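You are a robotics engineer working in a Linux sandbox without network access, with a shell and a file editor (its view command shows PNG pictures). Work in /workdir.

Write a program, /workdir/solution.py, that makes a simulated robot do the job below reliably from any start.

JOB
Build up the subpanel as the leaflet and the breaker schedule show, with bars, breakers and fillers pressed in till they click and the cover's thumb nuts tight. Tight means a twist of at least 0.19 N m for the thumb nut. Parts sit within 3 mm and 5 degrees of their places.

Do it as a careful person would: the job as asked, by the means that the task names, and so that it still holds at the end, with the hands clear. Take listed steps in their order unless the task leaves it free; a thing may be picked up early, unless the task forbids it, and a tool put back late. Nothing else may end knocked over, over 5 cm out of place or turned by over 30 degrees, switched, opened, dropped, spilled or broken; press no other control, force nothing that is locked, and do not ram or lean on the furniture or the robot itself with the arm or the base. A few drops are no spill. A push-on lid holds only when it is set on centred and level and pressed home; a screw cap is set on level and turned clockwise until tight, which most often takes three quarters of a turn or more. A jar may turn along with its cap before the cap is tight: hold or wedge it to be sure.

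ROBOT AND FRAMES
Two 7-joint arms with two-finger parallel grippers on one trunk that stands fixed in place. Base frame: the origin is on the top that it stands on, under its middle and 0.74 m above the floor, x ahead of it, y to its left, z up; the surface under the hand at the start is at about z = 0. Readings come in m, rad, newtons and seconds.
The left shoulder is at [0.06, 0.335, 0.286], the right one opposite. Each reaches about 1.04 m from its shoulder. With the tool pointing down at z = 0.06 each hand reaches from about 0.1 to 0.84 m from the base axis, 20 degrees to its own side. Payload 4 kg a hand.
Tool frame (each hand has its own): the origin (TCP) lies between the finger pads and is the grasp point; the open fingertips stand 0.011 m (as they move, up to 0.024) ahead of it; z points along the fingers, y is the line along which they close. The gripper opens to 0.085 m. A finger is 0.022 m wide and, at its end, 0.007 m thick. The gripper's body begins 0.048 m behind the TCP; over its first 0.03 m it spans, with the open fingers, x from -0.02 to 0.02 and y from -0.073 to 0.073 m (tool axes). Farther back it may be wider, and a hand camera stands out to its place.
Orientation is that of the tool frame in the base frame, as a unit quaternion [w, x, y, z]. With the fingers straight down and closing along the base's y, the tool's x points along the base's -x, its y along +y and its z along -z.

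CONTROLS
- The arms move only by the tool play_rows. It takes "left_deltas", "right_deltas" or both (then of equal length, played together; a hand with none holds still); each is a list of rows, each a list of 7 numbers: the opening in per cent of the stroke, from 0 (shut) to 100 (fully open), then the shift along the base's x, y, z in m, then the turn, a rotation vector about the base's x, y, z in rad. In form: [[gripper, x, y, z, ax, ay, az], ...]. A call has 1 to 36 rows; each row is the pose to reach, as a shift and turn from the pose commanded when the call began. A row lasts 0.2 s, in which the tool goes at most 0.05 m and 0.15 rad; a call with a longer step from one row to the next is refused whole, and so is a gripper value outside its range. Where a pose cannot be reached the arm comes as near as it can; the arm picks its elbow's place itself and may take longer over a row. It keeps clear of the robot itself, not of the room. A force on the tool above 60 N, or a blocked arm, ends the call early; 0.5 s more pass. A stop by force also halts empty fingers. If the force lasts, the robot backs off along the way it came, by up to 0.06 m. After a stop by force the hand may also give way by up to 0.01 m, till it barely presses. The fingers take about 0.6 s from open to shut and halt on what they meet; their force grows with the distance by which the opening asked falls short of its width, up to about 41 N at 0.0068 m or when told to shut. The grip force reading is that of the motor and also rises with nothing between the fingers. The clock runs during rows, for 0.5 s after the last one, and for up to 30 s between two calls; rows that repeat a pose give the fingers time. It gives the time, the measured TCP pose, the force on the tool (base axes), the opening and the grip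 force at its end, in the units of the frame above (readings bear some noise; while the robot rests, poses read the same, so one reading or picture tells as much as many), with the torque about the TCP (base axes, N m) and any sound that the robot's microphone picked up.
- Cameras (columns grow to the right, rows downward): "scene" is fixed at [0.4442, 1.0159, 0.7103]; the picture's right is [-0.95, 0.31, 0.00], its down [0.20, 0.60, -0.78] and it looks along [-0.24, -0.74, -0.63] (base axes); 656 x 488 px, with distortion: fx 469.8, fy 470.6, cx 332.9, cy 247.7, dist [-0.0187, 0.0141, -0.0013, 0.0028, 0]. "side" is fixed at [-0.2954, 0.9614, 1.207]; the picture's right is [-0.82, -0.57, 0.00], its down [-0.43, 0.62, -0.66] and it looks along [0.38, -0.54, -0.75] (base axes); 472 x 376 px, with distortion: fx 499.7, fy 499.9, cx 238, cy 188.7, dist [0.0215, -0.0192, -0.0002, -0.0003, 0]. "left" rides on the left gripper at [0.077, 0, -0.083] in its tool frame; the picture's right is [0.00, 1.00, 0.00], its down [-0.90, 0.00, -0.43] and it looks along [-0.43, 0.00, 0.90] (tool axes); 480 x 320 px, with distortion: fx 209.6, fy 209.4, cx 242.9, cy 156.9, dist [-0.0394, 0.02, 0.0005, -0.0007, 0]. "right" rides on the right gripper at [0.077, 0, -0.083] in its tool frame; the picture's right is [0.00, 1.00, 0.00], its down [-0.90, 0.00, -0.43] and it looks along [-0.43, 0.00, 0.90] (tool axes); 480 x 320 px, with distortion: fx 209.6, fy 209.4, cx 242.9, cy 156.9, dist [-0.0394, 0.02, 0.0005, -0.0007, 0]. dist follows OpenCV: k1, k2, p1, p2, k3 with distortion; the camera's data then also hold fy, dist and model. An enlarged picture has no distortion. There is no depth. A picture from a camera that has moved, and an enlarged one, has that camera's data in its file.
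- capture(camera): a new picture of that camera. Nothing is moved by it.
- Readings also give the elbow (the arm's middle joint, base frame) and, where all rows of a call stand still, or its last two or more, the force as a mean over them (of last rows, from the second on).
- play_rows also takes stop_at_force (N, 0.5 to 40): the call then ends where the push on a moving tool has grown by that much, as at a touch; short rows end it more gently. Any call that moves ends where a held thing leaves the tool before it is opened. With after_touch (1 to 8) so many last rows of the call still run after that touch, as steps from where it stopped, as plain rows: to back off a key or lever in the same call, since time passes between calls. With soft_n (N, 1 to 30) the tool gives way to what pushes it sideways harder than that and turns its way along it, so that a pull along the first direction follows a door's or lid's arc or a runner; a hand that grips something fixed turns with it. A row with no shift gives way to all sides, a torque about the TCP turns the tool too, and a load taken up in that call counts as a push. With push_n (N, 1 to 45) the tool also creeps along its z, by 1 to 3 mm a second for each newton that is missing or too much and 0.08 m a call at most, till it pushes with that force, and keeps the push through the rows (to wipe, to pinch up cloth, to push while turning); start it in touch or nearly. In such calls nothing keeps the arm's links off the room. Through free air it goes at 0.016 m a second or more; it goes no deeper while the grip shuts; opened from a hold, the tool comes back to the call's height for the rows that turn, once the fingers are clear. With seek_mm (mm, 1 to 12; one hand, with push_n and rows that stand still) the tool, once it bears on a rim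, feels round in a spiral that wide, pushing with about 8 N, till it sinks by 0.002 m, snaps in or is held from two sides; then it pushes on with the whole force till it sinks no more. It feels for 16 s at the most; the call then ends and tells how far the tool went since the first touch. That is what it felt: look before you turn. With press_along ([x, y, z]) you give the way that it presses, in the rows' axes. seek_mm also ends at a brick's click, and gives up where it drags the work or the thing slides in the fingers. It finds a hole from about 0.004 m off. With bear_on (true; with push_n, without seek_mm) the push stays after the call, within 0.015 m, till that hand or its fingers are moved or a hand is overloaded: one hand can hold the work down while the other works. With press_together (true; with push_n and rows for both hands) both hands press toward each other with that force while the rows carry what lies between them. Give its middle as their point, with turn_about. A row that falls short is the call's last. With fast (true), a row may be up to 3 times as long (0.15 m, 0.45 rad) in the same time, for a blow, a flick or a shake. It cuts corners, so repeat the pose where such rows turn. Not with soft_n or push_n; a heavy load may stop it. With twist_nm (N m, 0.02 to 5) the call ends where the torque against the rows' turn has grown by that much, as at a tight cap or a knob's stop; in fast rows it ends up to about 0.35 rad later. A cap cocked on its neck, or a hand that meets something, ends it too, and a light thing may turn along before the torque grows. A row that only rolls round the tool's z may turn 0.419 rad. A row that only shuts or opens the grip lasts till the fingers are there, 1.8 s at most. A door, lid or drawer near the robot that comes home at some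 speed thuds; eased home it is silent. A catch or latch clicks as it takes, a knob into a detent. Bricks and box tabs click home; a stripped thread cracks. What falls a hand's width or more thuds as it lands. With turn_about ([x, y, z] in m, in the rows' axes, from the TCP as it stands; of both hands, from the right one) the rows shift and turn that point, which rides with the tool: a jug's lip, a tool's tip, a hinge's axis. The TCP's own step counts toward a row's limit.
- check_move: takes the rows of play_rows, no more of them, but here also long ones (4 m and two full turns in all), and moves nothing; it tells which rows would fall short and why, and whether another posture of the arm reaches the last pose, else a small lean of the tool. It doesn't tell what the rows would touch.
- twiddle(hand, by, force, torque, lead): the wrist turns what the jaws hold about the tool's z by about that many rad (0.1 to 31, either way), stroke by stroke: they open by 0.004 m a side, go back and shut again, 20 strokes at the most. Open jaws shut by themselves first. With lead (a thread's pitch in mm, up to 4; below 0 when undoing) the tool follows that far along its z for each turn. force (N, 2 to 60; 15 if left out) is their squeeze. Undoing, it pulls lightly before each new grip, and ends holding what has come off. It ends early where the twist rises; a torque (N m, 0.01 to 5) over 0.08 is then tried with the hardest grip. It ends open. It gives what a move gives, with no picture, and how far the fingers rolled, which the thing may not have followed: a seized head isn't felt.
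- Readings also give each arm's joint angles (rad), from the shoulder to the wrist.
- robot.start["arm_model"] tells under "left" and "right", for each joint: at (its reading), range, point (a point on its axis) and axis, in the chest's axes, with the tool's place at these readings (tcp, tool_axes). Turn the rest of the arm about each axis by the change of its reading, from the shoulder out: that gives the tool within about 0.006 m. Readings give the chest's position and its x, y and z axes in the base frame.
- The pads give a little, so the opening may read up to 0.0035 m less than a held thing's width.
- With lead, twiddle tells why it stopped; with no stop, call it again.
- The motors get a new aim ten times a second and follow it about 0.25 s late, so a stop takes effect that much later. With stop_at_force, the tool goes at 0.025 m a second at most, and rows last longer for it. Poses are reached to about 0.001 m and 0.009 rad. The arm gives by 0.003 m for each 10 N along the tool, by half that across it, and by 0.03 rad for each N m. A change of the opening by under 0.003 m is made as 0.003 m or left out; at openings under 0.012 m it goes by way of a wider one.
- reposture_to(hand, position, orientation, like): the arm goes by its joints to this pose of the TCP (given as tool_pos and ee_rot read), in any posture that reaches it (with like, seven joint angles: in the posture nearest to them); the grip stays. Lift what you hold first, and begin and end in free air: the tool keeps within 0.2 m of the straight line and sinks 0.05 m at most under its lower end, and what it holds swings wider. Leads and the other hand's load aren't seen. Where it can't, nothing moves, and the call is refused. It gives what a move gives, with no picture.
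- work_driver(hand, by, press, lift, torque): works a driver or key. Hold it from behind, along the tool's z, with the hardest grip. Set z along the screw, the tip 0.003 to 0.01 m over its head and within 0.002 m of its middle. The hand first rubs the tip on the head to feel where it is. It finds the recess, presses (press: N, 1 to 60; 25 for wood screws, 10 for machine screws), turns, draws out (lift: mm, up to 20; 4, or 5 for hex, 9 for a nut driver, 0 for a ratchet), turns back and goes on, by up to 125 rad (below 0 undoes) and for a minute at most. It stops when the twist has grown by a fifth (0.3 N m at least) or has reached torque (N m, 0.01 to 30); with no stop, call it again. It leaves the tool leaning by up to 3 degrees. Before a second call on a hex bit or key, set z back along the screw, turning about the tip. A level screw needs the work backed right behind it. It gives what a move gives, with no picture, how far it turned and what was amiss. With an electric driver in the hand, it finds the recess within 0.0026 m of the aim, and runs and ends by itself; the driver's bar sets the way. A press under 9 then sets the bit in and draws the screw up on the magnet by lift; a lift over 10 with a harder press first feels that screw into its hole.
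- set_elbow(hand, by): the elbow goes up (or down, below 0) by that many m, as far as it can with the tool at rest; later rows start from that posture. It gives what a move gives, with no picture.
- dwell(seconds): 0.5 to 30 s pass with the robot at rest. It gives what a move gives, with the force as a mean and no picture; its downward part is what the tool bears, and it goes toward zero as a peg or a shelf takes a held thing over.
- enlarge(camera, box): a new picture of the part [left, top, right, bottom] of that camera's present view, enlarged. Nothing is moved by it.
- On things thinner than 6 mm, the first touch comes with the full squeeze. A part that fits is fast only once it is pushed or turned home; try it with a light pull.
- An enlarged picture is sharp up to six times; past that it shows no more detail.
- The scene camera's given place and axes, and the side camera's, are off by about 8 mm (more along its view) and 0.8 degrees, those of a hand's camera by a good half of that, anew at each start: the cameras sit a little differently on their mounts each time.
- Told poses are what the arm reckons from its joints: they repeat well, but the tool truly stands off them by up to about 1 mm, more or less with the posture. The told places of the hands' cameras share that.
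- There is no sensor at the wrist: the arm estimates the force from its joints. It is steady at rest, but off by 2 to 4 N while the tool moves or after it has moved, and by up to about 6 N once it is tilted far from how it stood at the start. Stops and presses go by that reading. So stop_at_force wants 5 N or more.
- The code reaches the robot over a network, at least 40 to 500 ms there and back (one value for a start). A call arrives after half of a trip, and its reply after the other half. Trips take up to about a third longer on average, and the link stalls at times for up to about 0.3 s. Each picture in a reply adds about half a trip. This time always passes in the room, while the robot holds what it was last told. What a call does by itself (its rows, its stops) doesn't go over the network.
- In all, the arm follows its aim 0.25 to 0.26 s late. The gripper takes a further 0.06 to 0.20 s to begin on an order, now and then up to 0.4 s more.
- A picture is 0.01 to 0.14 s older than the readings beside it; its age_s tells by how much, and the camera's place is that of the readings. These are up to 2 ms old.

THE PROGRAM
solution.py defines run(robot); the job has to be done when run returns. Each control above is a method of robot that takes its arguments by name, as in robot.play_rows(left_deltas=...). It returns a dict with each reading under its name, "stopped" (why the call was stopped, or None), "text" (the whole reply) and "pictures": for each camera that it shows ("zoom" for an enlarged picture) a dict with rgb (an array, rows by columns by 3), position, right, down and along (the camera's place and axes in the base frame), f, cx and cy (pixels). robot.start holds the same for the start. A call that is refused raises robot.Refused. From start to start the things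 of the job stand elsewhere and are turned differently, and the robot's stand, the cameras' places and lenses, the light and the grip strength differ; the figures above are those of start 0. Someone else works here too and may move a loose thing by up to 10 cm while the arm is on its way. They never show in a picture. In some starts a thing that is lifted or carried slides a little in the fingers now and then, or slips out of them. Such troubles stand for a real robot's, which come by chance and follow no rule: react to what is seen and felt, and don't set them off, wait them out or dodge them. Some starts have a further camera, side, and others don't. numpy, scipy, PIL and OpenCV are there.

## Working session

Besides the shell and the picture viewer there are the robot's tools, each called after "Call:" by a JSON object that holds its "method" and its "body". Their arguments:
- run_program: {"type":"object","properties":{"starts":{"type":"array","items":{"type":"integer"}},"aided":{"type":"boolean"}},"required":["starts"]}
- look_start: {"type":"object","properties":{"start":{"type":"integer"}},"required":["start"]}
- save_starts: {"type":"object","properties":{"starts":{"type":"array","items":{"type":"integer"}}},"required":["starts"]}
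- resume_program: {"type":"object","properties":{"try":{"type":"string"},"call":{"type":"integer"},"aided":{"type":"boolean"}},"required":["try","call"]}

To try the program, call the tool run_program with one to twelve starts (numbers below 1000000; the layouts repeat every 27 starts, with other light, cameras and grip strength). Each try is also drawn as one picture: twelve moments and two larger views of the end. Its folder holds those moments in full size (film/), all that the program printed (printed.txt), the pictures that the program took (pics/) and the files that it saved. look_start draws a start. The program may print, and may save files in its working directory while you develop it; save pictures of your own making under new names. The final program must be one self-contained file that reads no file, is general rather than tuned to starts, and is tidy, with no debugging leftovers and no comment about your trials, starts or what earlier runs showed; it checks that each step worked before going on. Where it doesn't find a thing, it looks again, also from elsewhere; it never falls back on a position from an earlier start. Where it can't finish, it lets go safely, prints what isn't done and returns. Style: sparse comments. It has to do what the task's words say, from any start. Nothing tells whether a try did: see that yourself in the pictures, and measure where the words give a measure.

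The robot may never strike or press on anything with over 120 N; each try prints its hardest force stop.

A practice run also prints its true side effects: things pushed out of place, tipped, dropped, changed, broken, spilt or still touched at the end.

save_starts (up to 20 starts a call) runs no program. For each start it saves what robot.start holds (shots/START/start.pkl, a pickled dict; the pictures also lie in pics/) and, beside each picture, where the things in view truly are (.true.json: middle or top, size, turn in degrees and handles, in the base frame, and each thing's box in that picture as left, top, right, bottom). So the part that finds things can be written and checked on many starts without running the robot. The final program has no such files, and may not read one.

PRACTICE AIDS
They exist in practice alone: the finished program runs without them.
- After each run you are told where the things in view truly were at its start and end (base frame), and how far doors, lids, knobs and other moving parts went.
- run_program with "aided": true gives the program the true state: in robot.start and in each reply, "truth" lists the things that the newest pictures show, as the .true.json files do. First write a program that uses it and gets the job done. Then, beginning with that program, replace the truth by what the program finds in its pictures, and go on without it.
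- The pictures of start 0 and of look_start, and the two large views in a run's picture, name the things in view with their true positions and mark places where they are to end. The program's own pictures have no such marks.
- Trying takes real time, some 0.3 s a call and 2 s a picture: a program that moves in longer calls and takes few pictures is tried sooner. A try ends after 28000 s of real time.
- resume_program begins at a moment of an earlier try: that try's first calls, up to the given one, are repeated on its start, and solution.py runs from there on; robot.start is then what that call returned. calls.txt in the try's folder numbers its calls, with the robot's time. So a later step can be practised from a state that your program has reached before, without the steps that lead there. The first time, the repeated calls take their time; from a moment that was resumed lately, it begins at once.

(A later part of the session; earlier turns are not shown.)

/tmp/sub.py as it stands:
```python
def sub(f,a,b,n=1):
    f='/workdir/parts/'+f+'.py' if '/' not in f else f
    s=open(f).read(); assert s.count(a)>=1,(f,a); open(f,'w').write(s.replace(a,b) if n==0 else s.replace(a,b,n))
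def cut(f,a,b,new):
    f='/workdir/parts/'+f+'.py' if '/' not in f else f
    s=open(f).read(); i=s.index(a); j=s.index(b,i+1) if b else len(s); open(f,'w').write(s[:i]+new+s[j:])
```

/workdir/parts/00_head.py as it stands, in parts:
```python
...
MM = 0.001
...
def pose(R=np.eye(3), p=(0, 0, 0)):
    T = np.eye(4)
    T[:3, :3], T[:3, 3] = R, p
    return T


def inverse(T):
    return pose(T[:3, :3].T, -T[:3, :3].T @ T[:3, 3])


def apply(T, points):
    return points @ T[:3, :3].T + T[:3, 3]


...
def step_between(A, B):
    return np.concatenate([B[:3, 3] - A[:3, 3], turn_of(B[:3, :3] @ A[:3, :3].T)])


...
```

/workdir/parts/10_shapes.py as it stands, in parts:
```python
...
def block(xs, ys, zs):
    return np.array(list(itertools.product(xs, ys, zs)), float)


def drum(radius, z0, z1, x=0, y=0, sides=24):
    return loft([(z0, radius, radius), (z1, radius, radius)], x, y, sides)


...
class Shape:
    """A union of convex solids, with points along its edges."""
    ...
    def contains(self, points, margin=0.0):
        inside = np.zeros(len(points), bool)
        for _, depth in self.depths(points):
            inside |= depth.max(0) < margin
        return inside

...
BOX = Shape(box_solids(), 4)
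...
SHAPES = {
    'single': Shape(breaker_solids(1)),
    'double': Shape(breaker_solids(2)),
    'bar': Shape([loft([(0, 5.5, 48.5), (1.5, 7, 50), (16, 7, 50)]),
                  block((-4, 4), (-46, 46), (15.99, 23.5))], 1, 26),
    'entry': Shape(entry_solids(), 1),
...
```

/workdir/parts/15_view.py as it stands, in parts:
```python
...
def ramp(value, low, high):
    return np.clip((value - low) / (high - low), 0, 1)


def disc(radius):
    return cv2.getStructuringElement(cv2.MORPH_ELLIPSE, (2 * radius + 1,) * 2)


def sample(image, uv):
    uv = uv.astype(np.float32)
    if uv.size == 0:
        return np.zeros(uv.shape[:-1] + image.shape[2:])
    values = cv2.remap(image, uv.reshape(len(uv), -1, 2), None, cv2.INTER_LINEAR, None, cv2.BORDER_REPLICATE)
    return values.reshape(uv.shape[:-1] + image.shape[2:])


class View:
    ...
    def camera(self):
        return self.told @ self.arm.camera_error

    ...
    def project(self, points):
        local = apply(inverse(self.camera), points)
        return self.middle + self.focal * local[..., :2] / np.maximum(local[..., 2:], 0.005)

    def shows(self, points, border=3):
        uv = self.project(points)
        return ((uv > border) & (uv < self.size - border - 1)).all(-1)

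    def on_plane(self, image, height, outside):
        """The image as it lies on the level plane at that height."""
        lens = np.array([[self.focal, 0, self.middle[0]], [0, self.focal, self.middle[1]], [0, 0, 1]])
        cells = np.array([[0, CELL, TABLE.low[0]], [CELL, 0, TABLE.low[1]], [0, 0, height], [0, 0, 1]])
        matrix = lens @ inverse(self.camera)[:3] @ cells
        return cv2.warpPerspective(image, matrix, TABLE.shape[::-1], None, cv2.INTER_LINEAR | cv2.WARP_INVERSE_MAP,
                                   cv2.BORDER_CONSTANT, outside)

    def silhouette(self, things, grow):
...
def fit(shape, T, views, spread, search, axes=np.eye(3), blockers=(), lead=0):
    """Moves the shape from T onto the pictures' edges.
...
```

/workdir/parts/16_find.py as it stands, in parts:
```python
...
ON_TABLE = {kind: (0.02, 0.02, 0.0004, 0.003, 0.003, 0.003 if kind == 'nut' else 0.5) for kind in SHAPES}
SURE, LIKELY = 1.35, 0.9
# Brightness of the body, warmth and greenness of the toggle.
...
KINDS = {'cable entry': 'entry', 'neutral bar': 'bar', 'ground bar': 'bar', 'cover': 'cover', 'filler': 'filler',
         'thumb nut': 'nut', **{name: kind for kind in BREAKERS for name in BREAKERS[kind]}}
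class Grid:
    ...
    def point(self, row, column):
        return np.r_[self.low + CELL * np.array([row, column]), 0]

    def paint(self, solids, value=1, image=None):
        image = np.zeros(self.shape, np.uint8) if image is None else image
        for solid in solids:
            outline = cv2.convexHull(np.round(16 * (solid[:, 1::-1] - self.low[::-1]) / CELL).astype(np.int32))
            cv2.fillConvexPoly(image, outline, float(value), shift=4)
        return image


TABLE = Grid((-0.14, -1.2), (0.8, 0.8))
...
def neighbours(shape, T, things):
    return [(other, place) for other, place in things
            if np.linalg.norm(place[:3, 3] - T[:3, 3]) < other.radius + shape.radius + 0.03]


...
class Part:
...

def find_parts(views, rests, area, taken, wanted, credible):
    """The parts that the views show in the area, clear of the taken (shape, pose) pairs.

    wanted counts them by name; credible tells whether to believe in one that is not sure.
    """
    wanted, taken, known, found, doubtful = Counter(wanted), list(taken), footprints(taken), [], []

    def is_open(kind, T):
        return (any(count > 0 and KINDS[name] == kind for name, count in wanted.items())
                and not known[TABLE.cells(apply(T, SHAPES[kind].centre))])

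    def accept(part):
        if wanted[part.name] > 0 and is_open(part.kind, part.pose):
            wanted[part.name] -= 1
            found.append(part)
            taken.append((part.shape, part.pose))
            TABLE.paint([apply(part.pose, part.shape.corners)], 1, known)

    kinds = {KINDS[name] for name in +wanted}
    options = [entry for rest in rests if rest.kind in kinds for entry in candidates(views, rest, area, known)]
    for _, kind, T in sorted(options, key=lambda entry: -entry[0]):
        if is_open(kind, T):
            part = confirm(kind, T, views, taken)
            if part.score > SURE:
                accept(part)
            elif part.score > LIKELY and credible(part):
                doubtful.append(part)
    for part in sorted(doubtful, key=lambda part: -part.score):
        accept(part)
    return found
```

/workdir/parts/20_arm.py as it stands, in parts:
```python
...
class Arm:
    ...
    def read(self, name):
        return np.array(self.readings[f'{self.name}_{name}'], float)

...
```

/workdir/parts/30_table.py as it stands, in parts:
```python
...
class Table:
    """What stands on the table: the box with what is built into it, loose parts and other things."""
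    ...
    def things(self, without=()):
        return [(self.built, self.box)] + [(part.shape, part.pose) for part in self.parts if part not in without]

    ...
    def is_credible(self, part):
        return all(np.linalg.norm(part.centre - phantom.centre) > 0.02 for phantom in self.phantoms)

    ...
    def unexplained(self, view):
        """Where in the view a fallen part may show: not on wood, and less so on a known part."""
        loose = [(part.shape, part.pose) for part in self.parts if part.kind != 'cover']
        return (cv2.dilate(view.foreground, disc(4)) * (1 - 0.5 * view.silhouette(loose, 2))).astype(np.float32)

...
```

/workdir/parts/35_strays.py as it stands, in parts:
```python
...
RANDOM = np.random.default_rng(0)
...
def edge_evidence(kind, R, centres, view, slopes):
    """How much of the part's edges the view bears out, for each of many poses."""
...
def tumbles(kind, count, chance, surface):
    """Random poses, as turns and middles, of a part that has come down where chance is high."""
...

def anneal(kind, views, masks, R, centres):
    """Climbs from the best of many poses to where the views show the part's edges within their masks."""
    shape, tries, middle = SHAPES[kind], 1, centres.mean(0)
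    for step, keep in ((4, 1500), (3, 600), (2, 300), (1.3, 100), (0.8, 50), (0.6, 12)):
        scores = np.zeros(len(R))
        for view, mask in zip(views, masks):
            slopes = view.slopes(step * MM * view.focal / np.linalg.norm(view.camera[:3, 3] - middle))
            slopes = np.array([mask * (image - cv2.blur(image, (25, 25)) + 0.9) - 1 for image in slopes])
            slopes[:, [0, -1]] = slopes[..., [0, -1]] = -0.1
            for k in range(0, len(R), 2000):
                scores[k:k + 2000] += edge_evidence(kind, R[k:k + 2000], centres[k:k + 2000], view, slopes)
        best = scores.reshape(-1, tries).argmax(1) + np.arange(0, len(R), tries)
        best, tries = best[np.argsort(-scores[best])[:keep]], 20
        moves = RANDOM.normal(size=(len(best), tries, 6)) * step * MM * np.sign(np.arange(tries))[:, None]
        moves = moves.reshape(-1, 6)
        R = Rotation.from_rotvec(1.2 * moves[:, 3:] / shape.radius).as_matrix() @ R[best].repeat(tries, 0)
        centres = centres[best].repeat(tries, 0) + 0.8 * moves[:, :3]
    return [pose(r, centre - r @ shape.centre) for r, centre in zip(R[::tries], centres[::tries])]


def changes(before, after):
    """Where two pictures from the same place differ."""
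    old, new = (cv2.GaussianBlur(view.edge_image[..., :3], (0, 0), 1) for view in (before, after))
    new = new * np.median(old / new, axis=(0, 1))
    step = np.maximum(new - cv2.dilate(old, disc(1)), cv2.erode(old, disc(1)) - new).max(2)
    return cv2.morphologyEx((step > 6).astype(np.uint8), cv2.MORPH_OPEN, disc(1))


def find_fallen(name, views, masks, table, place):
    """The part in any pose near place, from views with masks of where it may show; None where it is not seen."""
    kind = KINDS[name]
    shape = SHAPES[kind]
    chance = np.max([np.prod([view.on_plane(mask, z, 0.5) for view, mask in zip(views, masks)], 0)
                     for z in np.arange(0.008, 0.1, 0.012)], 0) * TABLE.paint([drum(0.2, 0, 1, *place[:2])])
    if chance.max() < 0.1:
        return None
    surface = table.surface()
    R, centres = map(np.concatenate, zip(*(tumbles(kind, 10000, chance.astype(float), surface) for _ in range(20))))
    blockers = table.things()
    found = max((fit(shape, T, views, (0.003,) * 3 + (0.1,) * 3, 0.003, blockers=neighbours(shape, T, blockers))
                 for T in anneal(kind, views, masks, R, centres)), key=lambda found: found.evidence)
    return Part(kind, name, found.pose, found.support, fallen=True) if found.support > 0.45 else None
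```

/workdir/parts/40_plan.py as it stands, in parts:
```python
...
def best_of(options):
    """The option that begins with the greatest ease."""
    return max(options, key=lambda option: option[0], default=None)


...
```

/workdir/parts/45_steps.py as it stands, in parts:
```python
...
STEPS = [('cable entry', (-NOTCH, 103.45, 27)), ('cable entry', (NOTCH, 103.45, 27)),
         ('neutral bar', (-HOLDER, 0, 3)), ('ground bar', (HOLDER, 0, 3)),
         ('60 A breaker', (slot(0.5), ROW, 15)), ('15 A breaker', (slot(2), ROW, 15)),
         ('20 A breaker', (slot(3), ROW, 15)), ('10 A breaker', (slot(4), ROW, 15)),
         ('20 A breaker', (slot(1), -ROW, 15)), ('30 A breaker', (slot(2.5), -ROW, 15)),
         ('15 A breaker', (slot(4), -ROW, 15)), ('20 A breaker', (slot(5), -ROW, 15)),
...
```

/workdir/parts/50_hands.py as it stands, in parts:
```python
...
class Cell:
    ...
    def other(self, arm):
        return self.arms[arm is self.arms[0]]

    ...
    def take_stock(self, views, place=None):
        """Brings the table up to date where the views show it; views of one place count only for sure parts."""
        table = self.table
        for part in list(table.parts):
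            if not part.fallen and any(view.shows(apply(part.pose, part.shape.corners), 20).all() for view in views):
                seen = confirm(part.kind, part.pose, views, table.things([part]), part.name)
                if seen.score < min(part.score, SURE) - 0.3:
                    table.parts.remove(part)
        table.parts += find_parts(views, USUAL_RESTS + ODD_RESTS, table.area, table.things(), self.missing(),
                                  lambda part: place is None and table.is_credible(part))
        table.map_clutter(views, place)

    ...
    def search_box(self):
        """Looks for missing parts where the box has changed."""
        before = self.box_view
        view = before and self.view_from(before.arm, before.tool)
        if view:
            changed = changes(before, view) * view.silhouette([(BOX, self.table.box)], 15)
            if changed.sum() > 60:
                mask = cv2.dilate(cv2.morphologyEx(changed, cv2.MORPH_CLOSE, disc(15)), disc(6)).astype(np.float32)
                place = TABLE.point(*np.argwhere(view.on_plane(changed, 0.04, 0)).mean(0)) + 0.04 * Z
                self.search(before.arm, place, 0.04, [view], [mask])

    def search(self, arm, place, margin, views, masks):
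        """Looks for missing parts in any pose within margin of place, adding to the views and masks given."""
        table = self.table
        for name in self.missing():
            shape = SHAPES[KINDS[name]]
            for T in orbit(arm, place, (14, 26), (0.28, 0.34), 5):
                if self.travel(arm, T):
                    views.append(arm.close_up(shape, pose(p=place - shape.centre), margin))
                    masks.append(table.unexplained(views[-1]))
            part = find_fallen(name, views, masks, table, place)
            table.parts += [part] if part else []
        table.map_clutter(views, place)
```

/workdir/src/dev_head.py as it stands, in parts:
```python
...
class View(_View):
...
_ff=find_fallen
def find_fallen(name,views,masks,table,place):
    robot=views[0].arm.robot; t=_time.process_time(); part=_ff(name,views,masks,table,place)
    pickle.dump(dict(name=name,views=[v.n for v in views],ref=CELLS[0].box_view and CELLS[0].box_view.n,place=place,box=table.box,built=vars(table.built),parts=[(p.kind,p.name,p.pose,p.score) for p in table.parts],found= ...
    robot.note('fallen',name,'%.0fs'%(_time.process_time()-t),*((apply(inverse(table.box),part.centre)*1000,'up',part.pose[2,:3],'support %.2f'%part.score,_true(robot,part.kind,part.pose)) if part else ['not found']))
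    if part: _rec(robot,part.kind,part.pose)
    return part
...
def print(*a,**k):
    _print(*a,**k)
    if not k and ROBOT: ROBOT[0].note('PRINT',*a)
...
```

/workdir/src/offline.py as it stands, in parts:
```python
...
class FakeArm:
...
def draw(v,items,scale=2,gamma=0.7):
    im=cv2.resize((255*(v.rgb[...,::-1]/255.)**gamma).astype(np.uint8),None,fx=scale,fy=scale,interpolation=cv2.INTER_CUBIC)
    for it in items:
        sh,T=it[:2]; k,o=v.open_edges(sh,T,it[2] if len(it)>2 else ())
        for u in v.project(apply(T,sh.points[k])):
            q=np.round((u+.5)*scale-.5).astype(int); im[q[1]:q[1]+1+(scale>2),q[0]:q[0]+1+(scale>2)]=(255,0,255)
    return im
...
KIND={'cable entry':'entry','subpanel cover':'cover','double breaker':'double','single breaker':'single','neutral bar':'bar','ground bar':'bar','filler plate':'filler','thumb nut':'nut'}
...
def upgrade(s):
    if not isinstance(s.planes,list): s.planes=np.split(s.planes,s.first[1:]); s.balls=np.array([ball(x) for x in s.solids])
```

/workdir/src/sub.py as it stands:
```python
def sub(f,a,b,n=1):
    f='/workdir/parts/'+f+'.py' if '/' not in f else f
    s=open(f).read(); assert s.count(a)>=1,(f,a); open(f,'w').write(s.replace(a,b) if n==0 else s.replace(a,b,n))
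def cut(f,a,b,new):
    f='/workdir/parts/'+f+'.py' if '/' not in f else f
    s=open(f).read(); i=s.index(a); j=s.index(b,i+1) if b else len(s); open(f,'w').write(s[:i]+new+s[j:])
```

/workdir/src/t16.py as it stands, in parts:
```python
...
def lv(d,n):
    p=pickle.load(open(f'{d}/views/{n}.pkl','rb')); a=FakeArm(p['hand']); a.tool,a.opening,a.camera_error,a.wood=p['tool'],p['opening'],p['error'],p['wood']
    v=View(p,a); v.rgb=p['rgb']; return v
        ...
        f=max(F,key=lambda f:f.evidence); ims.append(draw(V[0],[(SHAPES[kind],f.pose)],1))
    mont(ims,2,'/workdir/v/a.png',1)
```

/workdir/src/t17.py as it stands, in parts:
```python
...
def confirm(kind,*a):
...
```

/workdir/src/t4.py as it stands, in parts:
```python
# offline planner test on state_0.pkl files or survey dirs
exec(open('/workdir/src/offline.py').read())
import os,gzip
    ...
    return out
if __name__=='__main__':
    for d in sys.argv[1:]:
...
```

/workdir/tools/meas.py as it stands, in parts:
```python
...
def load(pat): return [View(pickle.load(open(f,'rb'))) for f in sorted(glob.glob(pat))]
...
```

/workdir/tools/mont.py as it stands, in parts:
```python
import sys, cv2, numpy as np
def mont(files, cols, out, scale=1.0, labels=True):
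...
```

```bash
cd /workdir; python3 - <<'E'
exec(open('/workdir/src/sub.py').read())
sub('16_find','def find_parts(views, rests, area, taken, wanted, credible):','def find_parts(views, rests, area, taken, wanted, credible, rounds=10):')
cut('16_find','    for _, kind, T in sorted(options','    return found','''    options = ((kind, T) for _, kind, T in sorted(options, key=lambda entry: -entry[0]) if is_open(kind, T))
    for least in [FAIR] * (rounds - 1) + [LIKELY]:
        for kind, T in itertools.islice(options, 40):
            part = confirm(kind, T, views, taken)
            if part.score > SURE:
                accept(part)
            elif credible(part):
                doubtful.append(part)
        for part in sorted(doubtful, key=lambda part: -part.score):
            if part.score > least:
                accept(part)
''')
sub('16_find','SURE, LIKELY = 1.35, 0.9','SURE, FAIR, LIKELY = 1.35, 1.17, 0.9')
sub('50_hands','''                                  lambda part: place is None and table.is_credible(part))''','''                                  lambda part: (place is None or part.score > FAIR) and table.is_credible(part),
                                  10 if place is None else 1)''')
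sub('50_hands','views of one place count only for sure parts','views of one place count only for clear cases')
E
cat > src/fb.py <<'E'
# fallen benchmark: fb.py files...
exec(open('/workdir/src/offline.py').read())
import os
cv2.setNumThreads(1)
def lv(d,n):
    p=pickle.load(open(f'{d}/views/{n}.pkl','rb')); a=FakeArm(p['hand']); a.tool,a.opening,a.camera_error,a.wood=p['tool'],p['opening'],p['error'],p['wood']
    v=View(p,a); v.rgb=p['rgb']; v.n=n; return v
def case(f):
    c=pickle.load(open(f,'rb')); d=os.path.dirname(f); tb=Table([]); tb.box=c['box']; tb.built=Shape.__new__(Shape); vars(tb.built).update(c['built']); upgrade(tb.built); tb.parts=[Part(*p) for p in c['parts']]
    V=[lv(d,n) for n in c['views']]; ref=lv(d,c['ref']) if c['ref'] else None
    inbox=ref is not None and np.abs(ref.tool-V[0].tool).max()<0.005
    tr=c['truth']; tr=tr['things'] if isinstance(tr,dict) else tr
    known=[p.centre for p in tb.parts]+[apply(tb.box,np.array(p)*MM+SHAPES[KINDS[n]].centre) for n,p in STEPS]
    tr=[t for t in tr or [] if KIND.get(t['name'])==KINDS[c['name']] and np.linalg.norm(np.array(known)-t['centre'],axis=1).min()>0.004]
    return c,tb,V,ref if inbox else None,min(tr,key=lambda t:np.linalg.norm(t['centre']-c['place']),default=None)
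if __name__=='__main__':
    ims=[]
    for f in sys.argv[1:]:
        c,tb,V,ref,t=case(f); it=[(SHAPES[KINDS[c['name']]],c['found'][0])] if c['found'] else []
        if ref:
            m=changes(ref,V[0]); im=draw(V[0],it,1); im[cv2.dilate(m,disc(1))>m]=(0,255,0); ims+=[im]
        else: ims+=[draw(V[0],it,1)]
        ims+=[draw(v,it,1) for v in V[1:3]]
    mont(ims,3,'/workdir/v/a.png',0.8)
E
ls runs/025_start31/fallen_* | sort -t_ -k3 -n | tr '\n' ' '; python3 src/fb.py $(ls runs/025_start31/fallen_* | sort -t_ -k3 -n | sed -n '4p;10p;12p;14p')
```

```text
runs/025_start31/fallen_315.pkl runs/025_start31/fallen_383.pkl runs/025_start31/fallen_495.pkl runs/025_start31/fallen_609.pkl runs/025_start31/fallen_620.pkl runs/025_start31/fallen_651.pkl runs/025_start31/fallen_753.pkl runs/025_start31/fallen_806.pkl runs/025_start31/fallen_905.pkl runs/025_start31/fallen_1001.pkl runs/025_start31/fallen_1088.pkl runs/025_start31/fallen_1101.pkl runs/025_start31/fallen_1160.pkl runs/025_start31/fallen_1870.pkl runs/025_start31/fallen_1932.pkl 
```

View /workdir/v/a.png

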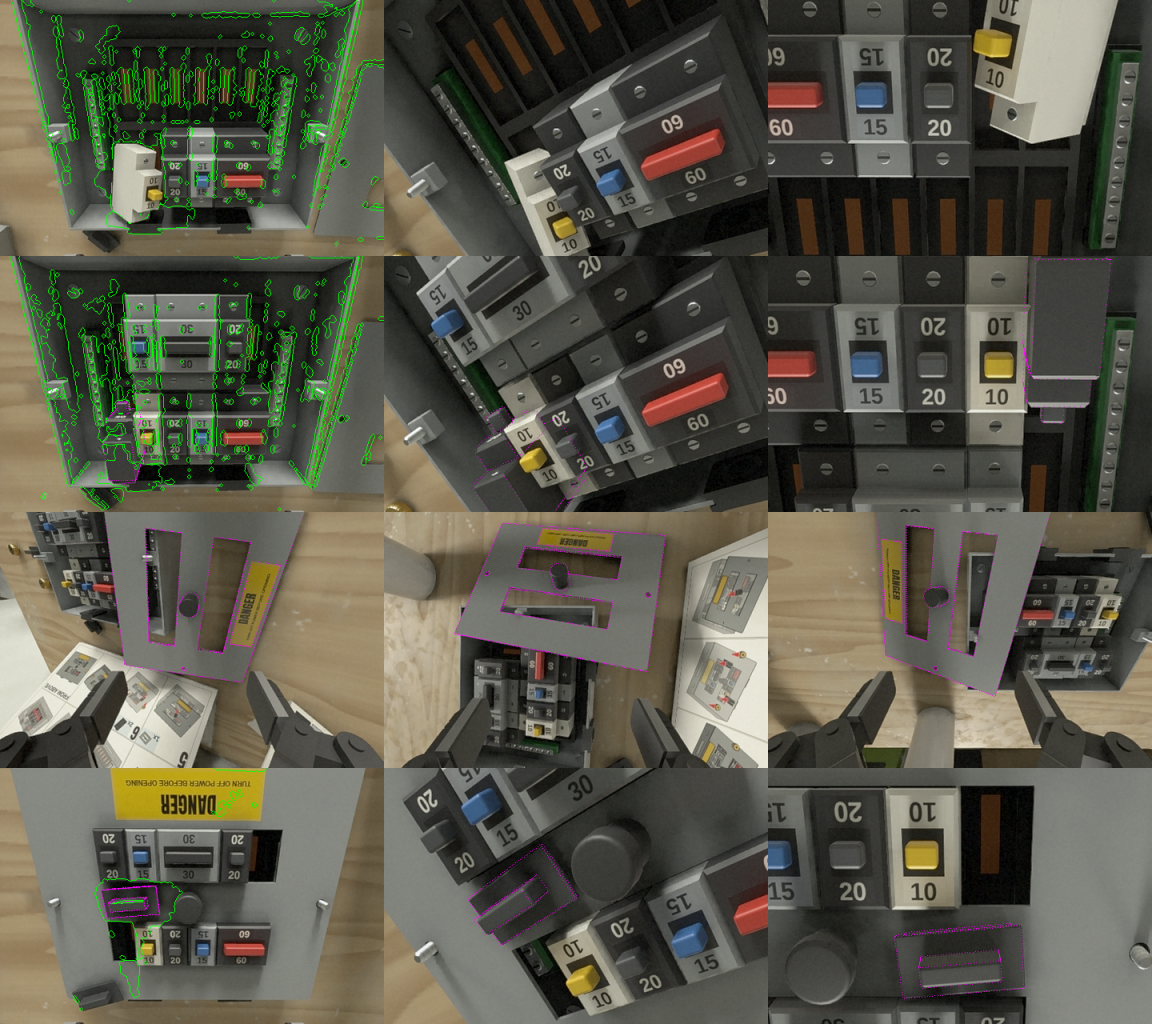

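```bash
cd /workdir; cat > src/t18.py <<'E'
exec(open('/workdir/src/fb.py').read().rsplit('if __name__',1)[0])
def changes(before, after):
    """Where two pictures from about the same place differ."""
    old, new = (cv2.GaussianBlur(view.edge_image[..., :3], (0, 0), 1) for view in (before, after))
    corners = apply(after.camera, block((-0.1, 0.1), (-0.1, 0.1), [0.27]))
    matrix = cv2.getPerspectiveTransform(*(view.project(corners).astype(np.float32) for view in (before, after)))
    old = cv2.warpPerspective(old, matrix, after.size, borderMode=cv2.BORDER_REPLICATE)
    print('   resid',np.round(cv2.phaseCorrelate(old[...,1].astype(float),new[...,1].astype(float))[0],2),np.median(old / new, axis=(0, 1)),end='')
    new = new * np.median(old / new, axis=(0, 1))
    step = np.maximum(new - cv2.dilate(old, disc(1)), cv2.erode(old, disc(1)) - new).max(2)
    return step
ims=[]
for f in sorted(glob.glob('runs/025_start31/fallen_*'),key=lambda f:int(f.split('_')[-1][:-4])):
    c,tb,V,ref,t=case(f)
    if ref:
        print(f[-8:],step_between(ref.tool,V[0].tool)*1000,end=''); s=changes(ref,V[0]); print()
        im=draw(V[0],[],1); m=cv2.morphologyEx((s>6).astype(np.uint8),cv2.MORPH_OPEN,disc(1)); im[cv2.dilate(m,disc(1))>m]=(0,255,0); m=cv2.morphologyEx((s>14).astype(np.uint8),cv2.MORPH_OPEN,disc(1)); im[cv2.dilate(m,disc(1))>m]=(0,0,255); ims.append(im)
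mont(ims[:3]+ims[5:],3,'/workdir/v/a.png',0.75)
E
OMP_NUM_THREADS=1 python3 src/t18.py
```

```text
_383.pkl [ 0.4   0.8  -0.3  -0.01 -4.01 -3.99]   resid [-0.57  0.4 ] [0.98 0.98 0.98]
_609.pkl [-0.2   0.4  -0.2   4.   -2.01 -4.  ]   resid [ 0.14 -0.34] [1.05 1.05 1.05]
_753.pkl [-0.2  0.4 -0.1 -2.   2.   4. ]   resid [ 0.37 -0.28] [1.05 1.05 1.06]
_806.pkl [-0.5   0.2   0.5  -4.    4.    2.01]   resid [ 0.12 -0.11] [1.03 1.03 1.03]
_905.pkl [-0.3  0.1 -0.1 -4.   4.   0. ]   resid [0.25 0.22] [1.02 1.02 1.02]
1001.pkl [-0.2   0.6  -0.1   4.01  1.98  4.  ]   resid [0.14 0.6 ] [1.02 1.02 1.02]
1870.pkl [ 0.4  -0.2   0.4   1.99  2.    2.01]   resid [-0.06 -0.47] [1.02 1.02 1.02]
```

View /workdir/v/a.png

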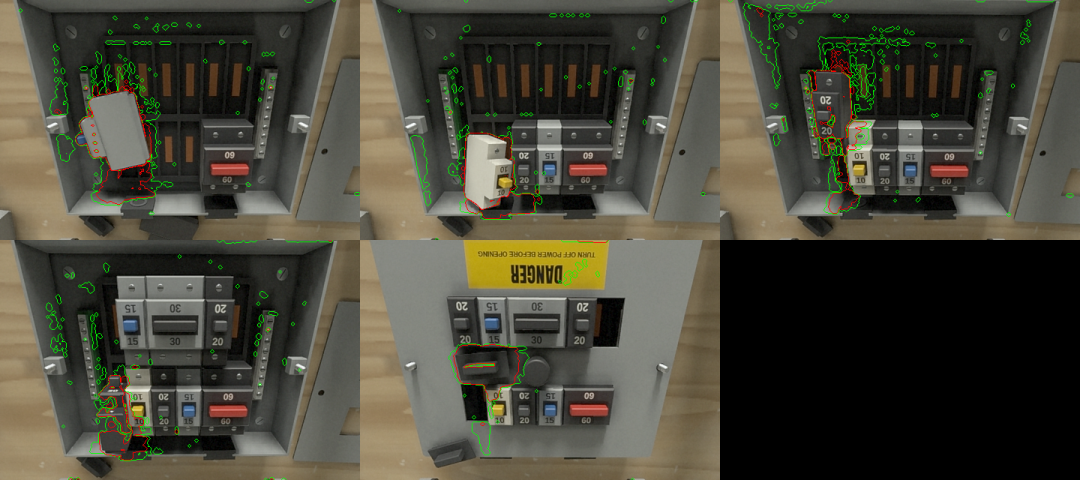

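```bash
cd /workdir; python3 - <<'E'
exec(open('/workdir/src/sub.py').read())
cut('35_strays','def anneal',None,'''def anneal(kind, views, masks, R, centres):
    """Climbs from the best of many poses to where the views show the part's edges within their masks."""
    shape, tries, middle = SHAPES[kind], 1, centres.mean(0)
    for step, keep in ((4, 1000), (3, 400), (2, 200), (1.3, 80), (0.8, 30), (0.6, 10)):
        scores = np.zeros(len(R))
        for view, mask in zip(views, masks):
            slopes = view.slopes(step * MM * view.focal / np.linalg.norm(view.camera[:3, 3] - middle))
            slopes = np.array([mask * (image - cv2.blur(image, (25, 25)) + 0.9) - 1 for image in slopes])
            slopes[:, [0, -1]] = slopes[..., [0, -1]] = -0.1
            for k in range(0, len(R), 2000):
                scores[k:k + 2000] += edge_evidence(kind, R[k:k + 2000], centres[k:k + 2000], view, slopes)
        best = scores.reshape(-1, tries).argmax(1) + np.arange(0, len(R), tries)
        best, tries = best[np.argsort(-scores[best])], 20
        axes = R[best, :, 2:] if kind == 'nut' else R[best]
        traits = np.c_[centres[best] / 0.008, axes.reshape(len(best), -1)].round()[:20 * keep]
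        best = best[np.sort(np.unique(traits, axis=0, return_index=True)[1])[:keep]]
        moves = RANDOM.normal(size=(len(best), tries, 6)) * step * MM * np.sign(np.arange(tries))[:, None]
        moves = moves.reshape(-1, 6)
        R = Rotation.from_rotvec(1.2 * moves[:, 3:] / shape.radius).as_matrix() @ R[best].repeat(tries, 0)
        centres = centres[best].repeat(tries, 0) + 0.8 * moves[:, :3]
    return [pose(r, centre - r @ shape.centre) for r, centre in zip(R[::tries], centres[::tries])]


def changes(before, after):
    """How surely each pixel has changed since a picture from about the same place."""
    old, new = (cv2.GaussianBlur(view.edge_image[..., :3], (0, 0), 1) for view in (before, after))
    corners = apply(after.camera, block((-0.1, 0.1), (-0.1, 0.1), [0.27]))
    matrix = cv2.getPerspectiveTransform(*(view.project(corners).astype(np.float32) for view in (before, after)))
    old = cv2.warpPerspective(old, matrix, after.size, borderMode=cv2.BORDER_REPLICATE)
    new = new * np.median(old / new, axis=(0, 1))
    step = np.maximum(new - cv2.dilate(old, disc(1)), cv2.erode(old, disc(1)) - new).max(2)
    return ramp(cv2.GaussianBlur(np.clip(step, 0, 30), (0, 0), 2), 6, 12)


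def find_fallen(name, views, masks, table, place, reach):
    """The part in any pose within reach of place, from views with masks of where it may show, or None."""
    kind = KINDS[name]
    shape = SHAPES[kind]
    chance = np.max([np.prod([view.on_plane(mask, z, 0.5) for view, mask in zip(views, masks)], 0)
                     for z in np.arange(0.008, 0.1, 0.012)], 0) * TABLE.paint([drum(reach, 0, 1, *place[:2])])
    if chance.max() < 0.1:
        return None
    surface, fits = table.surface(), []
    R, centres = map(np.concatenate, zip(*(tumbles(kind, 10000, chance.astype(float), surface) for _ in range(12))))
    for T in anneal(kind, views, masks, R, centres):
        others = neighbours(shape, T, table.things())
        found = fit(shape, T, views, (0.003,) * 3 + (0.1,) * 3, 0.003, blockers=others)
        points = apply(found.pose, shape.points)
        sunk = [other.contains(apply(inverse(at), points), -MM) for other, at in others] + [points[:, 2] < -0.002]
        allowed = np.prod([sample(mask, view.project(points[view.shows(points)])).mean()
                           for view, mask in zip(views, masks) if view.shows(points).any()])
        fits.append((found.evidence * allowed * (1 - 4 * np.any(sunk, 0).mean()), found))
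    merit, found = best_of(fits)
    return Part(kind, name, found.pose, found.support, fallen=True) if merit > 0 and found.support > 0.45 else None
''')
cut('50_hands','''            changed = changes(before, view)''','    def search(self','''            changed = changes(before, view) * view.silhouette([(BOX, self.table.box)], 15)
            if changed.sum() > 60:
                mask = cv2.dilate(cv2.morphologyEx(changed, cv2.MORPH_CLOSE, disc(15)), disc(8))
                density = cv2.GaussianBlur(view.on_plane(changed, 0.04, 0), (0, 0), 12)
                place = TABLE.point(*np.argwhere(density > 0.5 * density.max()).mean(0)) + 0.04 * Z
                self.search(before.arm, place, 0.05, [view], [mask])

''')
sub('50_hands','find_fallen(name, views, masks, table, place)','find_fallen(name, views, masks, table, place, margin + shape.radius)')
sub('/workdir/src/dev_head.py','def find_fallen(name,views,masks,table,place):','def find_fallen(name,views,masks,table,place,reach):')
sub('/workdir/src/dev_head.py','_ff(name,views,masks,table,place)','_ff(name,views,masks,table,place,reach)')
sub('/workdir/src/fb.py','np.abs(ref.tool-V[0].tool).max()<0.005','np.abs(ref.tool-V[0].tool).max()<0.015')
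cut('/workdir/src/fb.py',"if __name__",None,'''def rerun(f):
    c,tb,V,ref,t=case(f); masks=[tb.unexplained(v) for v in V]; place=c['place']; margin=0.1; m=None
    if ref:
        m=changed=changes(ref,V[0])*V[0].silhouette([(BOX,tb.box)],15); masks[0]=cv2.dilate(cv2.morphologyEx(changed, cv2.MORPH_CLOSE, disc(15)), disc(8))
        density = cv2.GaussianBlur(V[0].on_plane(changed, 0.04, 0), (0, 0), 12); margin=0.05
        if density.max()>0: place = TABLE.point(*np.argwhere(density > 0.5 * density.max()).mean(0)) + 0.04 * Z
    t0=time.time(); p=find_fallen(c['name'],V,masks,tb,place,margin+SHAPES[KINDS[c['name']]].radius)
    print(f.split('/')[-2][:3],f.split('_')[-1][:-4],c['name'],'%.0fs'%(time.time()-t0),'chg %.0f'%(m.sum() if ref else -1),*(['place err',((place-t['centre'])[:2]*1000).round()] if t else []),*((['err',((p.centre-t['centre'])*1000).round(1),'tilt %.0f/%d'%(np.degrees(np.arccos(p.pose[2,2])),t['tilt'])] if t else [(p.centre*1000).round()])+['sup %.2f'%p.score] if p else ['none']),flush=True)
    return c,V,p,m
if __name__=='__main__':
    ims=[]
    for f in sorted(sys.argv[1:],key=lambda f:int(f.split('_')[-1][:-4])):
        c,V,p,m=rerun(f); it=[(p.shape,p.pose)] if p else []
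        im=draw(V[0],it,1)
        if m is not None: m=(m>0.5).astype(np.uint8); im[cv2.dilate(m,disc(1))>m]=(0,255,0)
        ims+=[im]+[draw(v,it,1) for v in V[1:3]]
    mont(ims[-12:],3,'/workdir/v/a.png',0.8)
''')
E
OMP_NUM_THREADS=1 timeout 570 python3 src/fb.py runs/025_start31/fallen_*
```

```text
025 315 60 A breaker 16s chg 23381 place err [ 8. -1.] err [-0.1  0.4 -1.5] tilt 0/0 sup 0.66
025 383 15 A breaker 15s chg 12342 place err [17.  9.] err [-0.9 -0.2 -1.3] tilt 81/81 sup 0.70
025 495 20 A breaker 11s chg 15473 place err [ 7. 10.] err [-0.8  0.4 -0.2] tilt 90/90 sup 0.73
025 609 10 A breaker 10s chg 8416 place err [14. -0.] err [-0.7  0.4 -0.6] tilt 44/43 sup 0.68
025 620 10 A breaker 8s chg -1 place err [-20. -35.] none
025 651 10 A breaker 10s chg 9122 place err [14. -1.] err [-0.6  0.1 -0.6] tilt 44/44 sup 0.68
025 753 20 A breaker 10s chg 9655 place err [-0. -0.] err [-0.3 -0.4 -1. ] tilt 8/8 sup 0.66
025 806 30 A breaker 12s chg 14483 place err [25. -4.] err [-0.7  0.2 -1.1] tilt 76/76 sup 0.61
025 905 15 A breaker 12s chg 12202 place err [17.  5.] err [-0.   0.  -1.1] tilt 90/90 sup 0.60
025 1001 20 A breaker 9s chg 4938 place err [30. -4.] err [-0.2 -0.2 -1.7] tilt 91/92 sup 0.59
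025 1088 cover 11s chg 25505 place err [-44. -60.] err [-0.3 -0.  -1.3] tilt 21/21 sup 0.66
025 1101 cover 9s chg -1 place err [ -3. -27.] err [-0.1 -0.  -1.2] tilt 21/21 sup 0.81
025 1160 filler 8s chg 3113 place err [12. -8.] err [-0.3  0.8 -1.2] tilt 5/0 sup 0.74
025 1870 filler 10s chg 5397 place err [10. -2.] err [-0.  -0.7 -1.2] tilt 1/0 sup 0.53
025 1932 thumb nut 10s chg 4237 place err [13. -4.] err [-0.6 -0.1 -5.6] tilt 2/180 sup 0.53
```

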